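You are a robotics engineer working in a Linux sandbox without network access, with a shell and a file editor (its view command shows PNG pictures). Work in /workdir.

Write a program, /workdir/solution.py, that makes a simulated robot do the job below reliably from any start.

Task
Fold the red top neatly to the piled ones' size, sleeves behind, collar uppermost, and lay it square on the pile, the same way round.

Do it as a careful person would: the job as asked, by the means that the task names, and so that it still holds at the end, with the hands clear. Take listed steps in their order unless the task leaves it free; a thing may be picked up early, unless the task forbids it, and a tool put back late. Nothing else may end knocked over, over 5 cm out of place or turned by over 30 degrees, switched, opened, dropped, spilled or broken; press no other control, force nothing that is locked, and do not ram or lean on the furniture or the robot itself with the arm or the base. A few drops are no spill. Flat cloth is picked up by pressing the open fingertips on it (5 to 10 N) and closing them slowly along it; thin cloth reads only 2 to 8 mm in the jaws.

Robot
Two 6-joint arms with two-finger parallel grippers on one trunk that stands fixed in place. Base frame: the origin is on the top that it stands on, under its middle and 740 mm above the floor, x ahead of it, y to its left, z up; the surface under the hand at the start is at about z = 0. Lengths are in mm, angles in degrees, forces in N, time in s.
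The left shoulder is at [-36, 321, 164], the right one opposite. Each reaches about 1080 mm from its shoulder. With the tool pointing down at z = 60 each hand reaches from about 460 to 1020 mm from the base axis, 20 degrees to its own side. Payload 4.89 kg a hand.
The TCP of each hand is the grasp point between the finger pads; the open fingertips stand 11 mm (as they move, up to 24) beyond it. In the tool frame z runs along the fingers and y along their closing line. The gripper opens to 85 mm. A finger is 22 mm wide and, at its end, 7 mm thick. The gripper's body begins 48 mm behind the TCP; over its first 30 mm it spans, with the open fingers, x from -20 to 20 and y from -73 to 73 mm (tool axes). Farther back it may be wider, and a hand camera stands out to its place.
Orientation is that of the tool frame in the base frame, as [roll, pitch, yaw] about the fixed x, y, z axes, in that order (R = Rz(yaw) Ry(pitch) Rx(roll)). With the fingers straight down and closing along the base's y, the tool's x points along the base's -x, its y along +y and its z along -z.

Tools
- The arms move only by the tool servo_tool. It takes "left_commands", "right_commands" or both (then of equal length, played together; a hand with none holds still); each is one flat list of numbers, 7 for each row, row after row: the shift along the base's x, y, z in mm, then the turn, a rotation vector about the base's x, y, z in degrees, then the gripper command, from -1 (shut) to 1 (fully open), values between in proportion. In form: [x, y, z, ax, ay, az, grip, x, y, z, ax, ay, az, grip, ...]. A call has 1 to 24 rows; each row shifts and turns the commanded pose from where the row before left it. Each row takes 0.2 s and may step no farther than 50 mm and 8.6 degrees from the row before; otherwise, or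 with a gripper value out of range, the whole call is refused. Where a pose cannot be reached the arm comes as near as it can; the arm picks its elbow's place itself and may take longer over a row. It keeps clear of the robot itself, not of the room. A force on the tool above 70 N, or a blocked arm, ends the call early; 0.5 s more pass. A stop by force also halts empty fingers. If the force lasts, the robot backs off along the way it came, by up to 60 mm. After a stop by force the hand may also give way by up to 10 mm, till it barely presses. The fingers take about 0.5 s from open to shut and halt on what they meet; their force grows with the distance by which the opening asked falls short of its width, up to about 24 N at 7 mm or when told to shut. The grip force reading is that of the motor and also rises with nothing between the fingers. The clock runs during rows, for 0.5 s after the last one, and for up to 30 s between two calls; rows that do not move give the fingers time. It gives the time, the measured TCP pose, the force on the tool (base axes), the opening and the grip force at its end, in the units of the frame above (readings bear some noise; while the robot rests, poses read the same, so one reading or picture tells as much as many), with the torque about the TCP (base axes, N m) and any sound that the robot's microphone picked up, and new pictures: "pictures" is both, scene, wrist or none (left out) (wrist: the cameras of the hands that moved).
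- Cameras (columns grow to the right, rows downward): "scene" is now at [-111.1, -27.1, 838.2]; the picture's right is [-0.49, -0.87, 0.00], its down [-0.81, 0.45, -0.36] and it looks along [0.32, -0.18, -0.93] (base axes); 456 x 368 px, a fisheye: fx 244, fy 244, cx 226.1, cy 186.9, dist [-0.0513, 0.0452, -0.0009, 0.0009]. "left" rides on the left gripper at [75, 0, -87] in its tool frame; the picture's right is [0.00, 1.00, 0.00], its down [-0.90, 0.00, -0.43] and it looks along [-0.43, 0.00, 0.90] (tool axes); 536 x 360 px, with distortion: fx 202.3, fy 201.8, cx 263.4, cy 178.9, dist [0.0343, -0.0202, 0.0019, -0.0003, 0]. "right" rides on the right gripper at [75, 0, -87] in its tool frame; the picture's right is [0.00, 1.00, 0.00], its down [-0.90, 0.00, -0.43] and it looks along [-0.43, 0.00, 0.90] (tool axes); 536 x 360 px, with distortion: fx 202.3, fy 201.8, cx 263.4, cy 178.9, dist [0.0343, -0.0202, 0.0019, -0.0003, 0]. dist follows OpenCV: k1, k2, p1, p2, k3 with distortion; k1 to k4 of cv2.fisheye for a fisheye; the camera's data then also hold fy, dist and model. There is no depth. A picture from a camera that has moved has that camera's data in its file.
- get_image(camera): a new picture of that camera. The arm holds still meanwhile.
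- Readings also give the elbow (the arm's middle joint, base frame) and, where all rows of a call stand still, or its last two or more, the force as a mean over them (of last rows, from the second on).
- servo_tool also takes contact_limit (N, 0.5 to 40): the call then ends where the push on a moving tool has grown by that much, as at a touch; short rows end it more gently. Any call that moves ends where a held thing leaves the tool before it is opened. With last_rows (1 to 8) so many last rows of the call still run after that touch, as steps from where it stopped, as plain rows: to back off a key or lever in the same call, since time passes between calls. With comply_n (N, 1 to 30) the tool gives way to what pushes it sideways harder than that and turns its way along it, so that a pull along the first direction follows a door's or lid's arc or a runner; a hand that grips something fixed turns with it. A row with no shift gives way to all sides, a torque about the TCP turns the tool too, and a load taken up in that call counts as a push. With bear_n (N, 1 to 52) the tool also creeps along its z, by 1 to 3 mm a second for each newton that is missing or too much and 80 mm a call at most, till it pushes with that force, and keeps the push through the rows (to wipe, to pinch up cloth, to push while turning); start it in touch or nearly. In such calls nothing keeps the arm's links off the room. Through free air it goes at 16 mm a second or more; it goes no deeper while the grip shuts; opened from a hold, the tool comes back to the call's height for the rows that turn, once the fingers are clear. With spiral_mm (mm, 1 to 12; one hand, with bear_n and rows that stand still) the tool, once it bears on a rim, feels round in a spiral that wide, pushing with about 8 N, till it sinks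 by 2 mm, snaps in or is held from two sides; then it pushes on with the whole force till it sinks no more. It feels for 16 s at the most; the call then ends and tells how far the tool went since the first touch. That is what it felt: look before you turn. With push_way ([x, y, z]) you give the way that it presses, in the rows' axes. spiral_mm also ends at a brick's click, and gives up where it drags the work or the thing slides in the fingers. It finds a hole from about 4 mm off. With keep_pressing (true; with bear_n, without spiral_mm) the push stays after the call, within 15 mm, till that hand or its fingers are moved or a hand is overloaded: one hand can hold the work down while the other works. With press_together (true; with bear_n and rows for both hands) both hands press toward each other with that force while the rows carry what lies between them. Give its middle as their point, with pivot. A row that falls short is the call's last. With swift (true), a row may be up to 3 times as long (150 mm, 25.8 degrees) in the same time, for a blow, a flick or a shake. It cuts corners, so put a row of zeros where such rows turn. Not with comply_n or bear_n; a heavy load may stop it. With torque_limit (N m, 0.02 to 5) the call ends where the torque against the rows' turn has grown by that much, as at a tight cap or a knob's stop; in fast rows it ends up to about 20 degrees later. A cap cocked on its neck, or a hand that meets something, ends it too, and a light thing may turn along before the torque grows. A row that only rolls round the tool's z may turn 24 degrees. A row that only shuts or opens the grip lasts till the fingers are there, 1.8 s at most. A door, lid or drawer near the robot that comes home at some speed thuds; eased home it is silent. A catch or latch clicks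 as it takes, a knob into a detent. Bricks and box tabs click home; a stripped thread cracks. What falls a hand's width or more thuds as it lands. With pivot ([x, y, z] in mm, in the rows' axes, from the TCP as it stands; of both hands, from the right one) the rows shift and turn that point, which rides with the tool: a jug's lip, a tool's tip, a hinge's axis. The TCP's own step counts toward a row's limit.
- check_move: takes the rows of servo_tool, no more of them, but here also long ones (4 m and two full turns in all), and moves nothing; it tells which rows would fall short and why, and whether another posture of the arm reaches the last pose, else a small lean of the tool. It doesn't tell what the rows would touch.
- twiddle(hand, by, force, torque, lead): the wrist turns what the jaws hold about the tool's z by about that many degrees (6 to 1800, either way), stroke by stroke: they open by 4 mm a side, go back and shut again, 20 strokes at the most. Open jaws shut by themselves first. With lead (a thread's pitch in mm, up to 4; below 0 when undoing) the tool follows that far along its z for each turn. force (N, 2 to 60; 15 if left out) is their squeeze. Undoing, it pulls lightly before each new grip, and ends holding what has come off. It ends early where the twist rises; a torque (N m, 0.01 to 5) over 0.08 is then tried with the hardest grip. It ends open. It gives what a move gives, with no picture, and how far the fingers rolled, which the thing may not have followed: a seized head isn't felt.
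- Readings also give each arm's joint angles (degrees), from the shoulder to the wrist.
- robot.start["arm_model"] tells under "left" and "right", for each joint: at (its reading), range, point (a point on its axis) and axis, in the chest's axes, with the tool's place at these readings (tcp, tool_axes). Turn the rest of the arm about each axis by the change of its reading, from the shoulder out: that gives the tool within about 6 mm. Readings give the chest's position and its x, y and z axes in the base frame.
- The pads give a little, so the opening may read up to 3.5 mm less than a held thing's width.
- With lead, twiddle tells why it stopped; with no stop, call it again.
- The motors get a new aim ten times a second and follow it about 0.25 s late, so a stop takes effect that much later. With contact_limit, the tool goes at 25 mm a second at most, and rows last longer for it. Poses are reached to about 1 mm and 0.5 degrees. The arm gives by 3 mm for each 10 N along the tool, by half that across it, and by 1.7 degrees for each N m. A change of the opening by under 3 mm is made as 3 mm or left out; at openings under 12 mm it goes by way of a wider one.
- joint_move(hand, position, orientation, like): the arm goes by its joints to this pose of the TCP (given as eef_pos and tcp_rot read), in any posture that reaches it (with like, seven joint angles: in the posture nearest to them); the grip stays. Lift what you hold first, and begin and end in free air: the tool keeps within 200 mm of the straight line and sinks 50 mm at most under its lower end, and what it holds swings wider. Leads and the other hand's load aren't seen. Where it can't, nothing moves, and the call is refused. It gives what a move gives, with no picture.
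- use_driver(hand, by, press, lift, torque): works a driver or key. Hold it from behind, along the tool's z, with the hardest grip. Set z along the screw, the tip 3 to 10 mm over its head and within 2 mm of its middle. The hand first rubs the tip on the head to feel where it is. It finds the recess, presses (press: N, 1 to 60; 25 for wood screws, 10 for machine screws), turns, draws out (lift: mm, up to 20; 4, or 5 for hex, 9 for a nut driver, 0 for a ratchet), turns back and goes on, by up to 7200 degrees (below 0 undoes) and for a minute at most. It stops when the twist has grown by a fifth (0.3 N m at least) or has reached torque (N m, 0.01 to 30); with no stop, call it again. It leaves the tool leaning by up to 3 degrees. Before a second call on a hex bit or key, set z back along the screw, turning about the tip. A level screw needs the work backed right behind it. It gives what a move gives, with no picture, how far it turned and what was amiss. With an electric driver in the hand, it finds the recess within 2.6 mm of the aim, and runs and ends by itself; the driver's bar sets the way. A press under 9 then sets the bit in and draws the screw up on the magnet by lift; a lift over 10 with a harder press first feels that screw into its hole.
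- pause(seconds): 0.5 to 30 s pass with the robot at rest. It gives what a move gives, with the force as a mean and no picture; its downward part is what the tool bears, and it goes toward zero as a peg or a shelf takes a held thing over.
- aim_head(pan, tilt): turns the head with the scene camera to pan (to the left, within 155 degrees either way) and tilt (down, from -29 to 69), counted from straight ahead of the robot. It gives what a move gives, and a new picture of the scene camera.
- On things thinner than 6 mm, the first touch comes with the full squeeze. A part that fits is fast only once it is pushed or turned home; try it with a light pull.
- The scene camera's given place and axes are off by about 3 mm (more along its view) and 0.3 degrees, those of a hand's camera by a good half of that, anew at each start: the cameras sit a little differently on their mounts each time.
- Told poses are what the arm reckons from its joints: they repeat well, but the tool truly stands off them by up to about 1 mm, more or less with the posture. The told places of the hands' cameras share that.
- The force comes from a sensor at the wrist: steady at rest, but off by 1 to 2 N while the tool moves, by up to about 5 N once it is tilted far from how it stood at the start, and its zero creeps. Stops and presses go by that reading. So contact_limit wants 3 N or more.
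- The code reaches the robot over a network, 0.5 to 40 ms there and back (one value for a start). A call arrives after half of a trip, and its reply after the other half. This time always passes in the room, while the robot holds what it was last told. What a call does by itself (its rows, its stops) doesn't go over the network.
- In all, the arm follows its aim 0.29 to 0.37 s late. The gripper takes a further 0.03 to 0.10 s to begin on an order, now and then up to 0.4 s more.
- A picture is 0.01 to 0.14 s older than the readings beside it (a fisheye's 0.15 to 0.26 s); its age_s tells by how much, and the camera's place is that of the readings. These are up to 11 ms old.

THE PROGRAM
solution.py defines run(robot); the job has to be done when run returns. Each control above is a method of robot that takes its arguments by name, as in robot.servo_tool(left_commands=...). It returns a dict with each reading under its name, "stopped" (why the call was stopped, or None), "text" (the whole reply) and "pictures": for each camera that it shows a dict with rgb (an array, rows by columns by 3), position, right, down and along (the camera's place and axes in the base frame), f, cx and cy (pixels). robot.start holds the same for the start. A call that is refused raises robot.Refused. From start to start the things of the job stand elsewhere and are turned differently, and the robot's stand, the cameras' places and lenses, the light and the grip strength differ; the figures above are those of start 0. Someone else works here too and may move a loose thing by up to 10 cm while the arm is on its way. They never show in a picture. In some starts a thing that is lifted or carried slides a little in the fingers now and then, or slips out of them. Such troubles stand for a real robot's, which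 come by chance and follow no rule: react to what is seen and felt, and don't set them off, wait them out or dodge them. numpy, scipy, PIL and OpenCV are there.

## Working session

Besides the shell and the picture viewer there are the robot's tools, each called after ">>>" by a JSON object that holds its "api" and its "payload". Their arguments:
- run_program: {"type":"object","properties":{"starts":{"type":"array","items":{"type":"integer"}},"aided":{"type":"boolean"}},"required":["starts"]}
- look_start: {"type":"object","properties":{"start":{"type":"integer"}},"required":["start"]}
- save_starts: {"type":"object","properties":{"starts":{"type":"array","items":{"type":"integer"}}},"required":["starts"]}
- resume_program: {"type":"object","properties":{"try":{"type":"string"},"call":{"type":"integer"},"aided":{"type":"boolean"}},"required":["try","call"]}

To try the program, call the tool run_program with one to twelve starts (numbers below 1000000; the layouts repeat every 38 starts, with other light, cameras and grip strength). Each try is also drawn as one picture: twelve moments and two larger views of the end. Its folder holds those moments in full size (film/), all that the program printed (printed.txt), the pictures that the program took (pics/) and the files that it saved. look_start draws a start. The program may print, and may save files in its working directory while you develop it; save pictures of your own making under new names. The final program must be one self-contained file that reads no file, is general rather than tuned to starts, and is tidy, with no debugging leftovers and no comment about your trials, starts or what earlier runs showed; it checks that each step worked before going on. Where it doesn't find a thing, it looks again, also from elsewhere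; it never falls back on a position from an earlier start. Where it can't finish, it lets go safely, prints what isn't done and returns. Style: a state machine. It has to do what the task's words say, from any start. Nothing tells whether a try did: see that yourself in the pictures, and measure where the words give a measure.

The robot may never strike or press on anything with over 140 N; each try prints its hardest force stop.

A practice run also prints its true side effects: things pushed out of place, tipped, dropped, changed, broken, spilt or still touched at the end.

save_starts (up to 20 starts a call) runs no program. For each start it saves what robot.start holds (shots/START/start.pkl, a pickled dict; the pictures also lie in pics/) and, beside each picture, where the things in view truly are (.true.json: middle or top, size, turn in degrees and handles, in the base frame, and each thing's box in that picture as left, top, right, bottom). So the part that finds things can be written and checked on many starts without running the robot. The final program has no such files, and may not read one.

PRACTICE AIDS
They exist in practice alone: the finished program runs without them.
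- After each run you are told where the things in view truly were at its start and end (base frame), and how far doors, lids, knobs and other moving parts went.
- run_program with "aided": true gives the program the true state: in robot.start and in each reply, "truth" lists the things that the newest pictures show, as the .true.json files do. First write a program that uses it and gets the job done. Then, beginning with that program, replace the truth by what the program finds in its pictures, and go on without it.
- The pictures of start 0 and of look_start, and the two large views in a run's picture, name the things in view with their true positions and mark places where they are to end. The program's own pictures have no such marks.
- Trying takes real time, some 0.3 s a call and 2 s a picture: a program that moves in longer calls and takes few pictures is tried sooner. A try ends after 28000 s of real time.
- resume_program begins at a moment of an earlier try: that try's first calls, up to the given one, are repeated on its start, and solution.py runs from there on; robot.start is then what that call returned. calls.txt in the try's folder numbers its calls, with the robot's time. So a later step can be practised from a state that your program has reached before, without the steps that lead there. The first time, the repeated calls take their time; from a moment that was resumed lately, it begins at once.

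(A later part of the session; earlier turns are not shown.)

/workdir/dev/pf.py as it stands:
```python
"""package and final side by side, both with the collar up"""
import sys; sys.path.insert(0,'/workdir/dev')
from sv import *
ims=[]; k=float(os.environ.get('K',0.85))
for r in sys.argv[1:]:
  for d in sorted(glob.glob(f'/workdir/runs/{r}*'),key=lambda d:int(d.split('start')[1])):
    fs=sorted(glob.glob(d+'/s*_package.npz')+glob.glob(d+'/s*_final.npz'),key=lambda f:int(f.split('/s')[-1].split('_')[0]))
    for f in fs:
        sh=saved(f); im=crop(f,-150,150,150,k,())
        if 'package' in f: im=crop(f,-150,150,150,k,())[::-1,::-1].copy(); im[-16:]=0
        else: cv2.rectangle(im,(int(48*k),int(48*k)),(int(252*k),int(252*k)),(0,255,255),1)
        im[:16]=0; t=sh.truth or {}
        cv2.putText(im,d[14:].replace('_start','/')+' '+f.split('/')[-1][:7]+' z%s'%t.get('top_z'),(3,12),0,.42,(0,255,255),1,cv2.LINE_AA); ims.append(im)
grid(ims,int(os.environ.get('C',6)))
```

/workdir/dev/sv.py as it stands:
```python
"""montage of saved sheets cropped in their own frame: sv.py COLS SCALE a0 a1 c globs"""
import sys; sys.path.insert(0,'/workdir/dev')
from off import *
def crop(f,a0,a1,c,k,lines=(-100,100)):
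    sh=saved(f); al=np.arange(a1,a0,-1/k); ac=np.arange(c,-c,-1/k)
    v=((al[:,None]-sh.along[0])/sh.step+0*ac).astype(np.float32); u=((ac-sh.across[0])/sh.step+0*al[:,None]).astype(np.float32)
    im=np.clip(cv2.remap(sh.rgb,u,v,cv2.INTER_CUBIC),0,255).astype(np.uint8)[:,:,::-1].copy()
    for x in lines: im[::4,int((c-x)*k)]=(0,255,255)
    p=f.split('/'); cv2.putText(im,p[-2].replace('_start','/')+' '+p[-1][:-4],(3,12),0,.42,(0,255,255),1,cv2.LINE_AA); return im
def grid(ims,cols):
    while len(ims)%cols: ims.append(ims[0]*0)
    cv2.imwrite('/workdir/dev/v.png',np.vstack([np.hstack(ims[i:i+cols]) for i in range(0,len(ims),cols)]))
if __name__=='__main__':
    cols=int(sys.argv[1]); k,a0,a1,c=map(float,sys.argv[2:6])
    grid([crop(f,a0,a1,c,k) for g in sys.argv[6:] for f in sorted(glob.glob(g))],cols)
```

```bash
cd /workdir; sed -n 421,1000p src/d_job.py; cat src/z_dev.py
```

```text
        note('flat', lane.local(axis.place(top)), axis.heading - lane.heading, 'length', top - hem, 'width', np.median(left + right))  #D
        if abs(top - hem - BODY_LENGTH) > 55 or np.median(left + right) < 260:
            raise Setback('the top does not lie flat')
        sheet = self.close_view(axis.moved(top), (-65, 25), (-80, 80), 190, 1.0)
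        snap('neck', sheet)  #D
        neck = find_neck(sheet, sheet.red(), axis.moved(top))
        if neck is None:
            raise Setback('the collar is not to be seen')
        self.body = Frame(neck, heading(neck - axis.origin)).moved(10 - BODY_LENGTH)
        front = shows_front(sheet, sheet.red(), Frame(neck, axis.heading))
        note('neck', axis.local(neck), 'true', _T['truth'] and axis.local(_T['truth']['neck']), 'front', front, 'TRUE', true_front(self.body))  #D
        self.open_sides = [-1, 1]
        return self.turn_over if front else self.take_cuff

    def cuff_grips(self):
        """Where to pinch the cuffs of the flat top, for each side; the sleeves trail beyond the shoulders."""
        body, grips = self.body, {}
        sheet, mask = self.flat_view(body, (260, 560), 260, 420)
        local = body.local(sheet.xy)
        beyond = mask & (local[..., 0] > 390 - 0.3 * np.maximum(abs(local[..., 1]) - 150, 0))
        for side in self.open_sides:
            sleeve = beyond & (side * local[..., 1] > 60)
            if sheet.area(sleeve) < 1200:
                raise Setback('a cuff is not to be seen')
            grip, way, end = find_tip(sheet, sleeve, body.place(250, side * 150))
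            note('cuff', side, body.local(grip), body.local(end), wrap(way - body.heading))  #D
            grips[side] = Way(at(grip, 1), way, LEVEL, 64)
        return grips

    def turn_over(self):
        """The front is up: begin again with each cuff in the other hand."""
        grips = self.cuff_grips()
        self.holder = self.arms.pinch_any([(hand, grips[-self.side * SIDE[hand]], 0) for hand in HANDS])
        self.passes = 1
        return self.hand_over

    # ---- states: folding

    def over_side(self, along, across, height, yaw, speed, **details):
        """A waypoint over the body; `across` counts toward the side that is being folded."""
        return Way(at(self.body.place(along, self.open_sides[0] * across), height), yaw, speed=speed, **details)

    def take_cuff(self):
        """Lift a sleeve outward, which frees it, and bring it over the back."""
        arms, side = self.arms, self.open_sides[0]
        cuff = self.cuff_grips()[side]
        steps = ((self.body.local(cuff.point)[0] - 25, 205, 110, 10, 0), (350, 210, 190, 35, 0), (335, 80, 190, 80, 0),
                 (315, -30, 125, 110, 1), (215, -140, 160, 115, 0), (140, -55, 65, 115, 0), (90, -50, 18, 115, 0))
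        track = [cuff] + [self.over_side(along, across, height, cuff.yaw - side * turn, 50, rows=rows)
                          for along, across, height, turn, rows in steps]
        plan = arms.pinch_for(({hand: track}, 0) for hand in HANDS)
        self.holder, = plan.ways
        arms.follow(plan.to_first_stop(), 'scene')
        return self.draw_crease

    def draw_crease(self):
        """Pull the sleeve on across the back till the crease has rolled to its place."""
        arms, side, hand = self.arms, self.open_sides[0], self.holder
        for _ in range(10):
            armpit, shoulder = self.crease(side) - [ARMPIT_CREASE, SHOULDER_CREASE]
            start = arms.here[hand]
            along, across = self.body.local(start.point) * [1, side]
            note('crease', side, armpit, shoulder, 'cuff', along, across, start.point[2])  #D
            if armpit < (4 if shoulder > -12 else 12) and shoulder < 9:
                return self.lay_sleeve
            crease = ARMPIT_CREASE + armpit
            shift = 3 * (armpit - shoulder) if shoulder < 45 else 230 - along
            shift = np.clip(shift, max(-40, 130 - along), min(35, 350 - along))
            gain = np.clip(armpit + shift * (250 - along) / 450, -5, 25)
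            span = np.hypot(crease - across, start.point[2]) + gain
            plans = [(arms.plan_on({hand: [self.over_side(along + shift, crease - gain - np.sqrt(span ** 2 - high ** 2),
                                                          high, start.yaw, 22)]}), high)
                     for high in (100, 150, 200) if high < 0.8 * span]
            arms.follow(min(plans, key=lambda option: option[0].cost + option[1] / 8)[0], 'scene')
        raise Setback('a side does not follow its sleeve')

    def lay_sleeve(self):
        """Lay the sleeve across the back and down the other side, where the last pinch will hold it too."""
        arms, side, hand = self.arms, self.open_sides[0], self.holder
        arms.park([OTHER[hand]])
        yaw, spare = arms.here[hand].yaw, 10 * len(self.open_sides) - 10
        shoulder = np.array([370, SHOULDER_CREASE, 0])
        held = at(self.body.local(arms.here[hand].point) * [1, side], arms.here[hand].point[2])
        path = np.array([(215, -95, 140), (195, -72, 115), (140, -62, 65), (90, -55, 18)]) + [0, spare, 0] - shoulder
        path = shoulder + path * np.minimum((length(held - shoulder) + 8) / length(path), 1)[:, None]
        plans = [(arms.plan_on({hand: [self.over_side(*point, yaw - side * share * turn, 32, rows=0)
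                                       for point, share in zip(path, (0, 0.4, 0.8, 1))]}), turn) for turn in (55, 0)]
        arms.follow(min(plans, key=lambda option: option[0].cost - option[1] / 20)[0])
        arms.release([hand], 50, ((0, 30), (40, 90)), self.body.axes[0])
        return self.fold_corner

    def fold_corner(self):
        """Lay that side's corner of the hem over too, which straightens the crease."""
        arms, body, side = self.arms, self.body, self.open_sides[0]
        sheet, mask = self.flat_view(body, (-10, 170), 170, 330)
        outline = body.local(sheet.outline(mask)) * [1, side]
        outline = outline[outline[:, 0] < 130]
        tip = outline[(outline @ [-1, 1]).argmax()]
        edge = np.median(side_edges(sheet, mask, body, tip[0] + np.arange(12, 37, 6.0))[int(side < 0)])
        hem = np.median(end_edge(sheet, mask, body, 120, np.arange(-60, 61, 10.0), -1))
        note('corner', side, tip, edge, 'hem', hem)  #D
        if edge > HEM_CREASE + 14:
            grip = edge_grip(body.place(tip[0] + 20, side * (edge - 22)), body.heading - 90 * side, 36)
            flap, along = max(edge - 22 - HEM_CREASE, 12), max(tip[0], hem) + 20
            track = [grip, self.over_side(tip[0] + 20, edge - 22, 14, grip.yaw, 60, rows=0),
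                     self.over_side(along, HEM_CREASE - flap / 5, flap + 25, grip.yaw, 40, rows=0),
                     self.over_side(along + 5, HEM_CREASE - flap - 12, 12, grip.yaw, 30, liked=-30 * side * body.axes[1])]
            plan = arms.pinch_for(({hand: track}, 0) for hand in HANDS)
            arms.follow(plan)
            arms.release(plan.ways, 22, ((25, 32), (40, 110)), -side * body.axes[1])
        del self.open_sides[0]
        return self.take_cuff if self.open_sides else self.take_shoulders

    def by_shoulders(self, frame, half, steps):
        """Tracks from (along, height, slant of the cloth, speed); the hand that holds farther up the top keeps that lead."""
        return {hand: [Way(at(frame.place(along + SIDE[hand] * self.lead * toward(slant)[0], SIDE[hand] * self.side * half),
                              height + SIDE[hand] * self.lead * toward(slant)[1]),
                           wrap(frame.heading + 90, self.arms.here[hand].yaw, 180) if self.arms.holding else frame.heading + 270,
                           speed=speed, rows=int(slant == 50), liked=-20 * frame.axes[0] if slant == 180 else None)
                       for along, height, slant, speed in steps] for hand in HANDS}

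    def take_shoulders(self):
        """Draw the top by its shoulders to where the hands have room for the last fold."""
        arms, pile, body = self.arms, self.room.pile, self.body
        sheet = self.close_view(body, (0, 420), (-130, 130), 350, 1.5)
        mask = sheet.red()
        snap('strip', sheet)  #D
        left, right = side_edges(sheet, mask, body, np.arange(40, 361, 10.0))
        note('sides', left[::2], right[::2], 'true neck', _T['truth'] and body.local(_T['truth']['neck']))  #D
        if not pile.width - 35 < np.median(left + right) < pile.width + 20 or max(left + right) > pile.width + 35:
            raise Setback('the sides are not folded in as they should be')
        half = np.clip(min(left[-1], right[-1]) - 14, 54, SHOULDER_GRIP)
        grips, alongs = end_grips(sheet, mask, body, 300, self.side * half, SHOULDER_BITE + 8 * self.misses)
        self.lead, self.lap = (alongs[0] - alongs[1]) / 2, BODY_LENGTH - 22 - alongs.mean()
        self.hang = alongs.mean() - np.median(end_edge(sheet, mask, body, 100, np.arange(-80, 81, 10.0), -1))
        note('   shoulders', half, alongs, 'hang', self.hang)  #D
        options = []
        for far in (470, 440, 410, 380):
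            steps = [(alongs.mean() + 5, 20, 0, 20), (far, 110, 50, 30), *last_fold(far, far + 30 - self.hang + self.lap)]
            options.append(({hand: [grips[hand], *ways] for hand, ways in self.by_shoulders(body, half, steps).items()},
                            (470 - far) / 5))
        arms.follow(arms.pinch_for(options).to_first_stop())
        return self.fold_in_half

    def fold_in_half(self):
        """Pull the collar taut, and lay it on the middle of the hem."""
        arms, body = self.arms, self.body
        apart = self.side * body.axes[1]
        slack = arms.tension(apart)
        for _ in range(3):
            arms.run({hand: [replace(way, point=way.point + at(4 * SIDE[hand] * apart, 0))] for hand, way in arms.here.items()})
            note('   pull', arms.tension(apart) - slack)  #D
            if arms.tension(apart) - slack > 1.2:
                break
        held = np.array([body.local(arms.here[hand].point) for hand in HANDS])
        far, half = held[:, 0].mean(), np.ptp(held[:, 1]) / 2
        sheet = Sheet(arms, 'scene', body, (-60, 340), (-200, 200), 2, 8)
        mask, expected = sheet.red(), far + 30 - self.hang
        snap('drawn', sheet)  #D
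        left, right = side_edges(sheet, mask, body, expected + np.arange(35, 146, 10.0))
        near, middle = np.median((left - right).reshape(2, -1), 1) / 2
        lower = body.moved(expected)
        if 165 < np.median(left + right) < 235:
            lower = body.moved(expected + 90, (near + middle) / 2, np.clip(heading([60, middle - near]), -8, 8)).moved(-90)
        hem = np.median(end_edge(sheet, mask, lower, 70, np.arange(-70, 71, 10.0), -1))
        lower = lower.moved(hem if abs(hem) < 35 else 0)
        note('drawn', far, 'lower', body.local(lower.origin), lower.heading - body.heading, 'hem', hem, 'width', np.median(left + right))  #D
        arms.carry(self.by_shoulders(lower, half, last_fold(lower.local(body.place(far))[0], self.lap)))
        arms.release(HANDS, 24, ((14, 8), (24, 40), (24, 90)), -lower.axes[0])
        self.package = lower.moved(98)
        return self.lay_on_pile

    def flaws(self, sheet, near):
        """The frame and length of the folded top, and what is wrong with its shape."""
        pile = self.room.pile
        mask = sheet.red()
        if sheet.area(mask) < 20000:
            raise Setback('the folded top is not to be seen')
        frame, size, stick_out = fit_rectangle(sheet, mask, near)
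        note('package', frame.heading - near, *size, 'out', stick_out, 'pile', pile.length, pile.width)  #D
        checks = {'it is not the size of the pile': max(abs(size - [pile.length, pile.width])) > SIZE_LIMIT,
                  'a part of it sticks out': stick_out > STICK_OUT_LIMIT}
        return frame, size, [flaw for flaw, found in checks.items() if found]

    def lay_on_pile(self):
        """Carry the folded top by its fold, and lay it on the pile from the collar's end on."""
        arms = self.arms
        arms.park(pictures='scene')
        self.look_at_pile()
        pile = self.room.pile
        sheet = self.close_view(self.package, (-115, 115), (-116, 116), 380, 1.0, 16)
        snap('package', sheet)  #D
        package, size, flaws = self.flaws(sheet, self.package.heading)
        note('   at', self.package.local(package.origin), flaws)  #D
        if flaws and self.setbacks < TRIES - 2:
            raise Setback(f'the top is not folded neatly: {flaws[0]}')
        grips, alongs = end_grips(sheet, sheet.red(), package, 0, self.side * FOLD_GRIP, FOLD_BITE)
        start, across, hang, end = alongs.mean(), self.side * (FOLD_GRIP + 2), size[0] - 52, size[0] / 2 - 29

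        def over_pile():
            return abreast(pile.frame.moved(turn=180), -135, across, pile.height + hang + 35, speed=40)

        def lay_down():
            goal = pile.frame.moved(turn=180)
            return [abreast(goal, -135, across, pile.height + hang - 15, speed=25, rows=3),
                    *sweep(goal, across, ((-65, hang - 25, 22), (0, hang - 58, 22), (end - 25, 58, 22)), pile.height),
                    abreast(goal, end, across, pile.height + 16, speed=22, rows=0, liked=40 * goal.axes[0])]

        lift = sweep(package, across, ((start - 5, 60, 30), (start - 50, hang - 10, 35), (start - 40, hang + 85, 40)))
        arms.follow(arms.pinch_for([(paired(grips, [*lift, over_pile(), *lay_down()]), 0)]).to_first_stop(), 'scene')
        self.watch_pile()
        arms.carry({hand: ways[1:] for hand, ways in paired(arms.here, [over_pile(), *lay_down()]).items()})
        arms.release(HANDS, 32, ((20, 5), (40, 12), (45, 90)), -pile.frame.axes[0])
        return self.verify

    def verify(self):
        """Measure the top as it lies on the pile. An arm whose shoulder would swing into it stays over it."""
        pile = self.room.pile
        near = [hand for hand in HANDS if pile.distance(ARM_BASE[:2] * [1, SIDE[hand]]) < SHOULDER_SWEEP]
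        sheet = self.close_view(pile.frame, (-110, 110), (-111, 111), 380, 1.0, pile.height + 16, *near)
        snap('final', sheet)  #D
        self.arms.park([hand for hand in HANDS if hand not in near])
        frame, size, flaws = self.flaws(sheet, pile.frame.heading)
        astray = abs(pile.frame.local(frame.origin)) + abs(size - [pile.length, pile.width]) / 2
        uncovered = sheet.broad(sheet.blue(), SIZE_LIMIT).any()
        if max(astray) > SIZE_LIMIT or abs(frame.heading - pile.frame.heading) > 10 or uncovered:
            flaws.append('it does not lie square on the pile')
        note('FINAL', pile.frame.local(frame.origin), 'astray', astray, flaws, 'true neck', _T['truth'] and frame.local(_T['truth']['neck']))  #D
        if flaws and self.setbacks < TRIES - 2:
            raise Setback(f'the top on the pile is not right: {flaws[0]}')
        print(f'Not done: the top lies on the pile, but {flaws[0]}.' if flaws else 'Done.')
        return None

    # ---- states: after a setback

    def let_go(self):
        """Put down whatever the hands hold, on the open table if it was lifted."""
        arms = self.arms
        try:
            if len(arms.holding) == 1 and self.places:
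                self.holder, = arms.holding
                arms.park([OTHER[self.holder]])
                self.trail(self.trail_place(), 160)
            elif arms.holding and max(arms.here[hand].point[2] for hand in arms.holding) > 100:
                self.bring_over_table(self.trail_place().place(120), 0.3)
                arms.carry({hand: [arms.here[hand].raised(min(160 - arms.here[hand].point[2], -1), lean=ANY, speed=90)]
                            for hand in arms.holding})
        except Setback as trouble:
            print(f'let_go: {trouble}')
        arms.play({hand: [replace(arms.here[hand], width=max(arms.here[hand].width, 50))] for hand in HANDS})

    def clear_hands(self):
        for hand in (*HANDS, LEFT):
            self.arms.retreat(hand)

    def hang_again(self):
        """Go on from a hand that still holds the cloth."""
        if self.holder not in self.arms.holding:
            self.holder = OTHER[self.holder]
        self.passes = 0 if self.passes < 2 else 1
        return self.hand_over

    def start_over(self):
        self.let_go()
        self.clear_hands()
        return self.take_heap if self.places else self.survey

    def run(self):
        state = self.survey
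        while state is not None:
            note('STATE', state.__name__); keep(self, state)  #D
            try:
                state, self.misses = state(), 0
            except Setback as trouble:
                print(f'{state.__name__}: {trouble}')
                undisturbed = isinstance(trouble, Miss) or isinstance(trouble, NoRoom) and not self.arms.holding
                self.misses = (self.misses + 1) % PINCHES if undisturbed else 0
                if self.misses:
                    if isinstance(trouble, NoRoom):
                        self.clear_hands()
                    continue
                self.setbacks += 1
                if self.setbacks >= TRIES:
                    self.let_go()
                    self.clear_hands()
                    print('Not done: the top is not folded on the pile.')
                    return
                stuck = state == self.hand_over and not isinstance(trouble, Slip)
                state = self.hang_again if self.arms.holding and not stuck else self.start_over


def run(robot):
    Job(robot).run()


# ================= dev only
import os, re, time, builtins, traceback, json
np.set_printoptions(precision=0, suppress=True, linewidth=250)
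_log = open('log.txt', 'a')
_T = dict(t=0.0, real=time.time(), n=0, truth=None, snap=0)
def note(*a):
    builtins.print(*[re.sub(r'np\.float\d+|array', '', ('%.1f' % x if isinstance(x, (float, np.floating)) else str(x))) for x in a], file=_log, flush=True)
def print(*a): note('PRINT', *a); builtins.print(*a)
def _variant():
    m = re.search(r'(\d+)_start(\d+)', os.getcwd())
    if not m: return 0
    os.makedirs('/workdir/dev/var', exist_ok=True)
    return VARIANTS.get(int(m.group(2)), int(m.group(2)))
VARIANTS = {}
def snap(name, sheet, points=None):
    im = np.clip(sheet.rgb, 0, 255).astype(np.uint8)[:, :, ::-1].copy(); im[~sheet.seen] //= 2
    for p in (points if points is not None else []):
        a, c = sheet.frame.local(np.asarray(p)); cv2.circle(im, (int((c - sheet.across[0]) / sheet.step), int((a - sheet.along[0]) / sheet.step)), 3, (0, 255, 255), -1)
    _T['snap'] += 1
    base = 's%02d_%s' % (_T['snap'], name)
    cv2.imwrite(base + '.png', im[::-1, ::-1])
    np.savez_compressed(base + '.npz', tint=sheet.tint.astype(np.float16), rgb=sheet.rgb.astype(np.float16), seen=sheet.seen, on_table=sheet.on_table, along=sheet.along, across=sheet.across, frame=np.r_[sheet.frame.origin, sheet.frame.heading], truth=json.dumps(_T['truth']))
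def explain(arms, plan):
    if plan.gap > 5: return
    worst = (99,)
    L = {}
    for h in HANDS:
        ways = plan.ways.get(h, [arms.here[h]]); P = [w.pose() for w in ways]
        L[h] = posture(h, np.array([p[0] for p in P]), np.array([p[1] for p in P]))
    for h, ways in plan.ways.items():
        j, slack, links = L[h]; trunk = {n: np.float32(e)[:, :, None] for n, e in TRUNK.items()}
        G = {'joint': slack, 'room': arms.room.gap(h, j, links)}
        G.update({a + '-' + b: clearance(links, {**links, **trunk}, [(a, b)]) for a, b in SELF_PAIRS})
        G.update({a + '/' + b: clearance(links, L[OTHER[h]][2], [(a, b)], ARM_RADIUS) for a, b in ARM_PAIRS})
        for k, g in G.items():
            i = g.argmin()
            if g[i] < worst[0]: worst = (float(g[i]), k, h, int(i), len(g), ways[i].point, ways[i].lean, j[:, i])
    note('  plan', round(plan.cost), round(plan.gap), *worst)
def true_front(body):
    t = _T['truth']
    if not t: return 0
    c = np.array(t['own_corners']); d = body.axes[0]; e = (c[3] - c[2])[:2]
    return float(np.sign(d[0] * e[1] - d[1] * e[0]))
class TimeUp(Exception): pass
LIMIT = 520
VARIANT = -1
class _Proxy:
    def __init__(s, r): s.r = r; s.start = r.start; s.Refused = getattr(r, 'Refused', Exception)
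    def __getattr__(s, name):
        def call(**k):
            if _T['t'] > LIMIT: raise TimeUp()
            r = getattr(s.r, name)(**k); _T['n'] += 1; _T['t'] = r.get('time_s', _T['t'])
            if 'left_eef_pos' in r:
                ex = [l for l in r['text'].split('\n') if l and not re.match(r'(time_s|left_|right_|chest|head|(left|right) joints)', l)]
                ex = [l for l in ex if l != _T.get('ex')]
                for l in ex:
                    if 'hardest' in l: _T['ex'] = l
                rows = len(k.get('left_commands') or k.get('right_commands') or []) // 7
                note('#%d %s%d t=%.1f r=%d' % (_T['n'], name[:5], rows, r['time_s'], time.time() - _T['real']), *['%s w%.1f f%s' % (np.array(r[h + '_eef_pos']), r[h + '_width'], np.array(r[h + '_wrist_force'])) for h in HANDS], *ex)
            for t in r.get('truth') or []:
                if 'own_corners' in t:
                    _T['truth'] = t; note('      T', *[np.array(c) for c in t['own_corners']], 'neck', np.array(t['neck']), t['lies_open'])
            return r
        return call
import pickle
def keep(job, state):
    def plain(v):
        if isinstance(v, (Frame, Edge, Pile, Room, Way)): return (type(v).__name__, {k: plain(x) for k, x in v.__dict__.items()}, 0, 0, 0)
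        if isinstance(v, dict): return {k: plain(x) for k, x in v.items()}
        if isinstance(v, list): return [plain(x) for x in v]
        return v
    d = {k: v for k, v in job.__dict__.items() if k not in ('arms', 'view', 'places')}
    pickle.dump(plain([d, job.arms.here, job.arms.holding, state.__name__]), open('job_%06.1f_%s.pkl' % (_T['t'], state.__name__), 'wb'))
def load(job, path, poses=True):
    def rich(v):
        if isinstance(v, tuple) and len(v) == 5 and isinstance(v[0], str): return globals()[v[0]](**rich(v[1]))
        if isinstance(v, dict): return {k: rich(x) for k, x in v.items()}
        if isinstance(v, list): return [rich(x) for x in v]
        return v
    import glob
    d, here, job.arms.holding, name = rich(pickle.load(open(sorted(glob.glob('/workdir/runs/' + path))[-1], 'rb')))
    if poses: job.arms.here = here
    job.__dict__.update(d); job.arms.room = job.room; job.places = Places(job.room)
    return getattr(job, name)
def shots(job, name, frame, height, size=130):
    sheet = job.close_view(frame, (-size, size), (-size - 1, size + 1), 2.3 * size, 1.0, height); snap(name, sheet); return sheet
def run(robot):
    global VARIANT
    VARIANT = _variant()
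    try:
        job = Job(_Proxy(robot))
        if robot.start['time_s'] > 5:
            _T['t'] = robot.start['time_s']; globals()['LIMIT'] = 1e9
            exec(open('/workdir/dev/exp.py').read(), globals()); experiment(job)
        else: job.run()
    except TimeUp: note('TIME UP')
    except Exception: note(traceback.format_exc()); builtins.print('EXC')
```

```bash
cd /workdir; cp -r src dev/src_035; ls runs | tail -8; for d in runs/035*; do echo == $d; grep -E "^crease|^sides|^package|^FINAL|PRINT|shoulders|^drawn" $d/log.txt 2>/dev/null | cut -c1-200 | head -42; done
```

```text
034_start36
034_start7
035_start38
035_start39
035_start44
035_start47
035_start49
035_start51
== runs/035_start38
crease -1 65.0 23.0 cuff 315.0 -30.0 125.0
crease -1 29.0 3.0 cuff 350.0 -98.0 100.0
crease -1 5.0 -21.0 cuff 350.0 -150.4 100.0
crease 1 65.0 68.0 cuff 315.0 -30.0 125.0
crease 1 47.0 51.0 cuff 275.0 -98.0 100.0
crease 1 31.0 33.0 cuff 235.0 -150.1 100.0
crease 1 8.0 3.0 cuff 229.0 -201.7 100.0
crease 1 -2.0 -12.0 cuff 244.0 -219.6 100.0
STATE take_shoulders
sides [ 93.  96.  99. 101. 104. 104. 104. 102. 101.  96.  96. 102.  99. 101.  99. 101. 101.] [86. 91. 94. 97. 97. 97. 97. 95. 95. 92. 89. 86. 82. 77. 73. 69. 64.] true neck None
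   shoulders 54.0 [345. 381.] hang 358.0
drawn 470.0 lower [142.  -0.] 0.0 hem 70.0 width 0.0
package 2.6 187.8 207.3 out 13.8 pile 191.1 188.9
package 1.3 204.1 201.9 out 13.0 pile 191.1 188.9
FINAL [ 5. -1.] astray [12.  7.] [] true neck None
PRINT Done.
== runs/035_start39
crease -1 68.0 60.0 cuff 315.0 -30.0 125.0
crease -1 57.0 60.0 cuff 275.0 -97.7 100.0
crease -1 35.0 29.0 cuff 235.0 -149.7 100.0
crease -1 11.0 5.0 cuff 253.0 -201.2 100.0
crease -1 -3.0 -5.0 cuff 271.0 -223.6 100.0
crease 1 71.0 83.0 cuff 315.0 -30.0 125.0
crease 1 53.0 60.0 cuff 275.0 -97.4 100.0
crease 1 35.0 26.0 cuff 235.0 -149.4 100.0
crease 1 9.0 -3.0 cuff 262.0 -201.0 100.0
crease 1 -2.0 -13.0 cuff 297.0 -217.6 100.0
STATE take_shoulders
sides [ 98.  99. 101. 101. 101.  99.  98.  96.  95.  93.  90.  90.  88.  84.  81.  81.  83.] [89. 88. 88. 88. 85. 84. 83. 82. 81. 82. 80. 82. 82. 83. 85. 84. 85.] true neck None
   shoulders 65.0 [365. 357.] hang 374.0
drawn 470.0 lower [130.   5.] 2.1 hem 4.0 width 181.0
package -1.4 200.9 193.8 out 9.1 pile 197.5 192.6
package 0.9 208.2 197.5 out 9.3 pile 197.5 192.6
FINAL [3. 6.] astray [8. 8.] [] true neck None
PRINT Done.
== runs/035_start44
PRINT take_heap: a move was stopped: stopped in row 4 (left hand): the force on the tool passed its limit at 70 N (the readings are from after the stop); the commanded pose is now the measured one
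crease -1 71.0 39.0 cuff 315.0 -30.0 125.0
crease -1 43.0 45.0 cuff 350.0 -97.4 100.0
crease -1 33.0 39.0 cuff 310.0 -149.6 100.0
crease -1 13.0 21.0 cuff 292.0 -201.2 100.0
crease -1 1.0 11.0 cuff 268.0 -232.4 100.0
crease -1 1.0 11.0 cuff 238.0 -237.0 100.0
crease -1 -4.0 -14.0 cuff 208.0 -217.2 150.0
crease 1 55.0 27.0 cuff 315.0 -30.0 125.0
crease 1 23.0 -1.0 cuff 350.0 -99.1 100.0
crease 1 3.0 -9.0 cuff 350.0 -147.4 100.0
STATE take_shoulders
sides [ 88.  87.  93.  95. 101. 113. 114. 125. 135. 131. 116. 112. 110. 113. 113. 110.  99.] [100.  95.  91.  85.  83.  77.  76.  74.  76.  77.  76.  79.  79.  79.  79.  74.  74.] true neck None
   shoulders 60.0 [378. 354.] hang 360.0
drawn 470.0 lower [122.  10.] 5.2 hem -18.0 width 184.5
package 0.5 232.4 210.9 out 26.9 pile 194.8 193.2
PRINT lay_on_pile: the top is not folded neatly: it is not the size of the pile
crease -1 58.0 39.0 cuff 315.0 -30.0 125.0
crease -1 37.0 33.0 cuff 350.0 -98.8 100.0
crease -1 11.0 19.0 cuff 350.0 -151.0 100.0
crease -1 1.0 9.0 cuff 326.0 -184.9 100.0
crease -1 1.0 9.0 cuff 302.0 -195.4 100.0
crease -1 -1.0 7.0 cuff 278.0 -203.1 100.0
crease 1 67.0 59.0 cuff 315.0 -30.0 125.0
crease 1 43.0 49.0 cuff 275.0 -97.8 100.0
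crease 1 31.0 33.0 cuff 235.0 -150.0 100.0
crease 1 11.0 1.0 cuff 229.0 -201.6 100.0
crease 1 -1.0 -7.0 cuff 259.0 -227.0 100.0
STATE take_shoulders
sides [ 93. 101. 105. 108. 107. 104. 102.  98.  93.  93.  93.  93.  90.  89.  86.  84.  84.] [95. 98. 98. 97. 95. 92. 89. 85. 82. 82. 83. 82. 82. 86. 90. 95. 89.] true neck None
   shoulders 65.0 [365. 352.] hang 361.5
drawn 470.0 lower [134. -16.] 1.4 hem -5.0 width 198.5
package 1.2 203.4 205.6 out 3.6 pile 195.1 191.1
package -3.2 213.2 218.6 out 14.2 pile 195.1 191.1
FINAL [2. 2.] astray [11. 16.] ['it is not the size of the pile'] true neck None
PRINT verify: the top on the pile is not right: it is not the size of the pile
PRINT hand_over: the end of the cloth is not to be seen
== runs/035_start47
PRINT read_face: the top does not lie flat
crease -1 68.0 30.0 cuff 315.0 -30.0 125.0
crease -1 37.0 21.0 cuff 350.0 -97.7 100.0
crease -1 13.0 -3.0 cuff 350.0 -150.0 100.0
crease -1 1.0 -15.0 cuff 350.0 -177.0 100.0
crease 1 59.0 58.0 cuff 315.0 -30.0 125.0
crease 1 43.0 58.0 cuff 275.0 -98.7 100.0
crease 1 25.0 37.0 cuff 235.0 -150.8 100.0
crease 1 7.0 1.0 cuff 199.0 -200.0 100.0
crease 1 -3.0 -7.0 cuff 217.0 -218.6 100.0
STATE take_shoulders
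sides [ 83.  95.  98. 101. 102. 102. 101.  98.  96.  93.  90.  87.  87.  86.  84.  87.  90.] [94. 94. 94. 94. 92. 91. 88. 85. 83. 80. 79. 77. 74. 70. 68. 64. 61.] true neck None
   shoulders 54.0 [372. 324.] hang 352.0
drawn 470.0 lower [143. -14.] 4.8 hem -5.0 width 191.0
package -4.3 194.5 204.1 out 13.7 pile 195.0 190.2
package -3.1 205.6 213.5 out 19.4 pile 195.0 190.2
FINAL [ 3. -1.] astray [ 8. 13.] ['a part of it sticks out'] true neck None
PRINT verify: the top on the pile is not right: a part of it sticks out
== runs/035_start49
crease -1 72.0 74.0 cuff 315.0 -30.0 125.0
crease -1 53.0 64.0 cuff 275.0 -97.3 100.0
crease -1 27.0 28.0 cuff 235.0 -149.3 100.0
crease -1 8.0 -3.0 cuff 232.0 -201.0 100.0
crease -1 0.0 -11.0 cuff 265.0 -220.1 100.0
crease 1 59.0 33.0 cuff 315.0 -30.0 125.0
crease 1 33.0 31.0 cuff 350.0 -98.7 100.0
crease 1 11.0 21.0 cuff 350.0 -151.0 100.0
crease 1 3.0 9.0 cuff 320.0 -187.6 100.0
crease 1 1.0 1.0 cuff 302.0 -199.6 100.0
STATE take_shoulders
sides [114. 113. 113. 111. 108. 105.  99.  98.  96.  96.  96.  93.  96. 102. 107. 110. 111.] [ 97. 100.  98.  97.  98.  97.  93.  91.  89.  87.  83.  81.  79.  76.  73.  79.  83.] true neck None
   shoulders 65.0 [369. 352.] hang 366.5
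drawn 470.0 lower [135.   5.] 0.5 hem 1.0 width 209.5
package -0.3 195.9 211.1 out 2.7 pile 195.9 191.1
package -1.5 208.2 205.5 out 12.0 pile 195.9 191.1
FINAL [ 3. -0.] astray [9. 7.] [] true neck None
PRINT Done.
== runs/035_start51
crease -1 68.0 24.0 cuff 315.0 -30.0 125.0
crease -1 27.0 7.0 cuff 350.0 -97.7 100.0
crease -1 3.0 -13.0 cuff 350.0 -150.2 100.0
crease 1 65.0 59.0 cuff 315.0 -30.0 125.0
crease 1 51.0 59.0 cuff 275.0 -98.0 100.0
crease 1 29.0 39.0 cuff 235.0 -150.0 100.0
crease 1 7.0 1.0 cuff 205.0 -201.7 100.0
crease 1 -1.0 -7.0 cuff 223.0 -219.7 100.0
STATE take_shoulders
sides [93. 96. 98. 98. 99. 98. 97. 95. 92. 90. 90. 90. 89. 87. 89. 90. 89.] [97. 97. 97. 95. 92. 91. 91. 91. 89. 87. 85. 83. 80. 77. 73. 70. 64.] true neck None
   shoulders 54.0 [370. 341.] hang 374.5
drawn 470.0 lower [143.   5.] 1.0 hem 17.0 width 190.0
package -2.6 204.8 197.7 out 7.0 pile 197.5 192.5
package 0.2 213.9 200.8 out 23.0 pile 197.5 192.5
FINAL [13. -7.] astray [22. 11.] ['a part of it sticks out'] true neck None
PRINT verify: the top on the pile is not right: a part of it sticks out
PRINT take_heap: a pinch caught no cloth
crease -1 63.0 71.0 cuff 315.0 -30.0 125.0
crease -1 42.0 45.0 cuff 275.0 -98.2 100.0
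crease -1 21.0 9.0 cuff 235.0 -150.4 100.0
crease -1 2.0 -6.0 cuff 270.0 -196.3 100.0
crease 1 55.0 59.0 cuff 315.0 -30.0 125.0
crease 1 37.0 29.0 cuff 275.0 -99.1 100.0
crease 1 17.0 11.0 cuff 299.0 -151.3 100.0
crease 1 3.0 3.0 cuff 317.0 -182.5 100.0
STATE take_shoulders
sides [90. 95. 96. 99. 99. 99. 98. 93. 93. 95. 95. 95. 96. 96. 98. 97. 99.] [ 97. 100. 103. 104. 106. 104. 103. 100.  97.  94.  92.  91.  88.  88.  89.  89.  91.] true neck None
   shoulders 65.0 [357. 357.] hang 369.0
drawn 470.0 lower [145.  19.] -2.9 hem 14.0 width 191.0
package 0.7 202.6 201.5 out 4.0 pile 196.8 192.4
package 0.0 211.0 202.0 out 15.3 pile 196.8 192.4
FINAL [11. -6.] astray [18. 11.] ['a part of it sticks out'] true neck None
PRINT verify: the top on the pile is not right: a part of it sticks out
PRINT take_heap: a pinch caught no cloth
PRINT take_heap: a pinch caught no cloth
PRINT take_heap: a pinch caught no cloth
PRINT take_heap: a pinch caught no cloth
PRINT take_heap: a pinch caught no cloth
```

```bash
cd /workdir; nproc; cat dev/ed.py; cat dev/endv.py; ls runs/035_start39 runs/035_start39/film | head -90 | tr '\n' ' '; echo; ls -d runs/* | sed 's/_start.*//' | uniq -c | tr '\n' ' '
```

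```text
2
def sub(s,a,b):
    assert s.count(a)>=1,a
    return s.replace(a,b)
def between(s,a,b,new):
    i=s.index(a); j=s.index(b,i); return s[:i]+new+s[j:]
class F:
    def __init__(s,p): s.p='/workdir/'+p; s.t=open(s.p).read()
    def sub(s,a,b): s.t=sub(s.t,a,b); return s
    def between(s,a,b,n): s.t=between(s.t,a,b,n); return s
    def __enter__(s): return s
    def __exit__(s,e,*a):
        if e is None: open(s.p,'w').write(s.t)
"""raw views after each lay-down: scene zoom and the parked right camera"""
import sys,glob,re; sys.path.insert(0,'/workdir/dev')
from off import *
ims=[]
for r in sys.argv[1:]:
  for d in sorted(glob.glob(f'/workdir/runs/{r}*'),key=lambda d:int(d.split('start')[1])):
    L=open(d+'/log.txt').read(); m=re.findall(r'origin=\(\[\s*([-\d.]+),\s*([-\d.]+)\]\), heading=\(?([-\d.]+)',L)[-1]; P=np.array([float(m[0]),float(m[1]),55])
    im=cv2.imread(d+'/film.png'); f=sorted(glob.glob(d+'/film/*'))
    pics=sorted(glob.glob(d+'/pics/*_scene.png'))
    for p in pics:
        if not os.path.exists(p.replace('scene','right')) and not os.path.exists(p.replace('scene','left')): continue
        c=cam(p); u,v=project(c,P); u,v=int(u),int(v)
        h=[cam(p.replace('scene',k)) for k in ('left','right') if os.path.exists(p.replace('scene',k))]
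        if not any(length(x['position'][:2]-P[:2])<130 and 420<x['position'][2]<470 for x in h): continue
        z=cv2.resize(np.pad(c['rgb'],((60,60),(60,60),(0,0)))[v+10:v+110,u+10:u+110,::-1],None,fx=3.6,fy=3.6,interpolation=cv2.INTER_CUBIC).copy()
        cv2.putText(z,d[14:]+' '+os.path.basename(p)[:3],(3,14),0,.5,(0,255,255),1,cv2.LINE_AA); ims.append(z)
C=4
while len(ims)%C: ims.append(ims[0]*0)
cv2.imwrite('/workdir/dev/v.png',np.vstack([np.hstack(ims[i:i+C]) for i in range(0,len(ims),C)]))
runs/035_start39: calls.txt film film.png job_0000.0_survey.pkl job_0002.7_clear_shoulder.pkl job_0020.1_choose_places.pkl job_0022.6_take_heap.pkl job_0039.7_hand_over.pkl job_0051.8_hand_over.pkl job_0067.7_stretch.pkl job_0080.5_take_hem.pkl job_0099.3_read_face.pkl job_0104.0_take_cuff.pkl job_0114.0_draw_crease.pkl job_0119.6_lay_sleeve.pkl job_0124.8_fold_corner.pkl job_0127.4_take_cuff.pkl job_0138.2_draw_crease.pkl job_0149.7_lay_sleeve.pkl job_0156.4_fold_corner.pkl job_0166.3_take_shoulders.pkl job_0180.8_fold_in_half.pkl job_0187.4_lay_on_pile.pkl job_0210.8_verify.pkl log.txt pics printed.txt s01_pile.npz s01_pile.png s02_tip.npz s02_tip.png s03_tip.npz s03_tip.png s04_hem.npz s04_hem.png s05_flat.npz s05_flat.png s06_neck.npz s06_neck.png s07_flat.npz s07_flat.png s08_crease.npz s08_crease.png s09_crease.npz s09_crease.png s10_crease.npz s10_crease.png s11_crease.npz s11_crease.png s12_crease.npz s12_crease.png s13_flat.npz s13_flat.png s14_flat.npz s14_flat.png s15_crease.npz s15_crease.png s16_crease.npz s16_crease.png s17_crease.npz s17_crease.png s18_crease.npz s18_crease.png s19_crease.npz s19_crease.png s20_flat.npz s20_flat.png s21_strip.npz s21_strip.png s22_drawn.npz s22_drawn.png s23_pile.npz s23_pile.png s24_package.npz s24_package.png s25_final.npz s25_final.png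 solution.py  runs/035_start39/film: 00_0s.png 01_20s.png 02_46s.png 03_80s.png 04_99s.png 05_114s.png 06_120s.png 07_140s.png 08_145s.png 
      1 runs/002       1 runs/004       4 runs/005      10 runs/006       1 runs/007       1 runs/008       1 runs/009       1 runs/010       1 runs/011       8 runs/012      12 runs/013      12 runs/014      12 runs/015       1 runs/016       1 runs/017       1 runs/018       1 runs/019       4 runs/020       1 runs/021       1 runs/022       1 runs/023       1 runs/024       1 runs/025       1 runs/026       1 runs/027      12 runs/028       6 runs/029       1 runs/030       1 runs/031       6 runs/032       6 runs/033       6 runs/034       6 runs/035 
```

```bash
cd /workdir; K=1.0 C=5 python3 dev/pf.py 035; grep -h "top_z\|\"top\"" -r runs/034_start7/log.txt | head -2; ls runs/034_start7/pics | tail -5
```

```text
168_right.png
168_scene.json
168_scene.png
171_scene.json
171_scene.png
```

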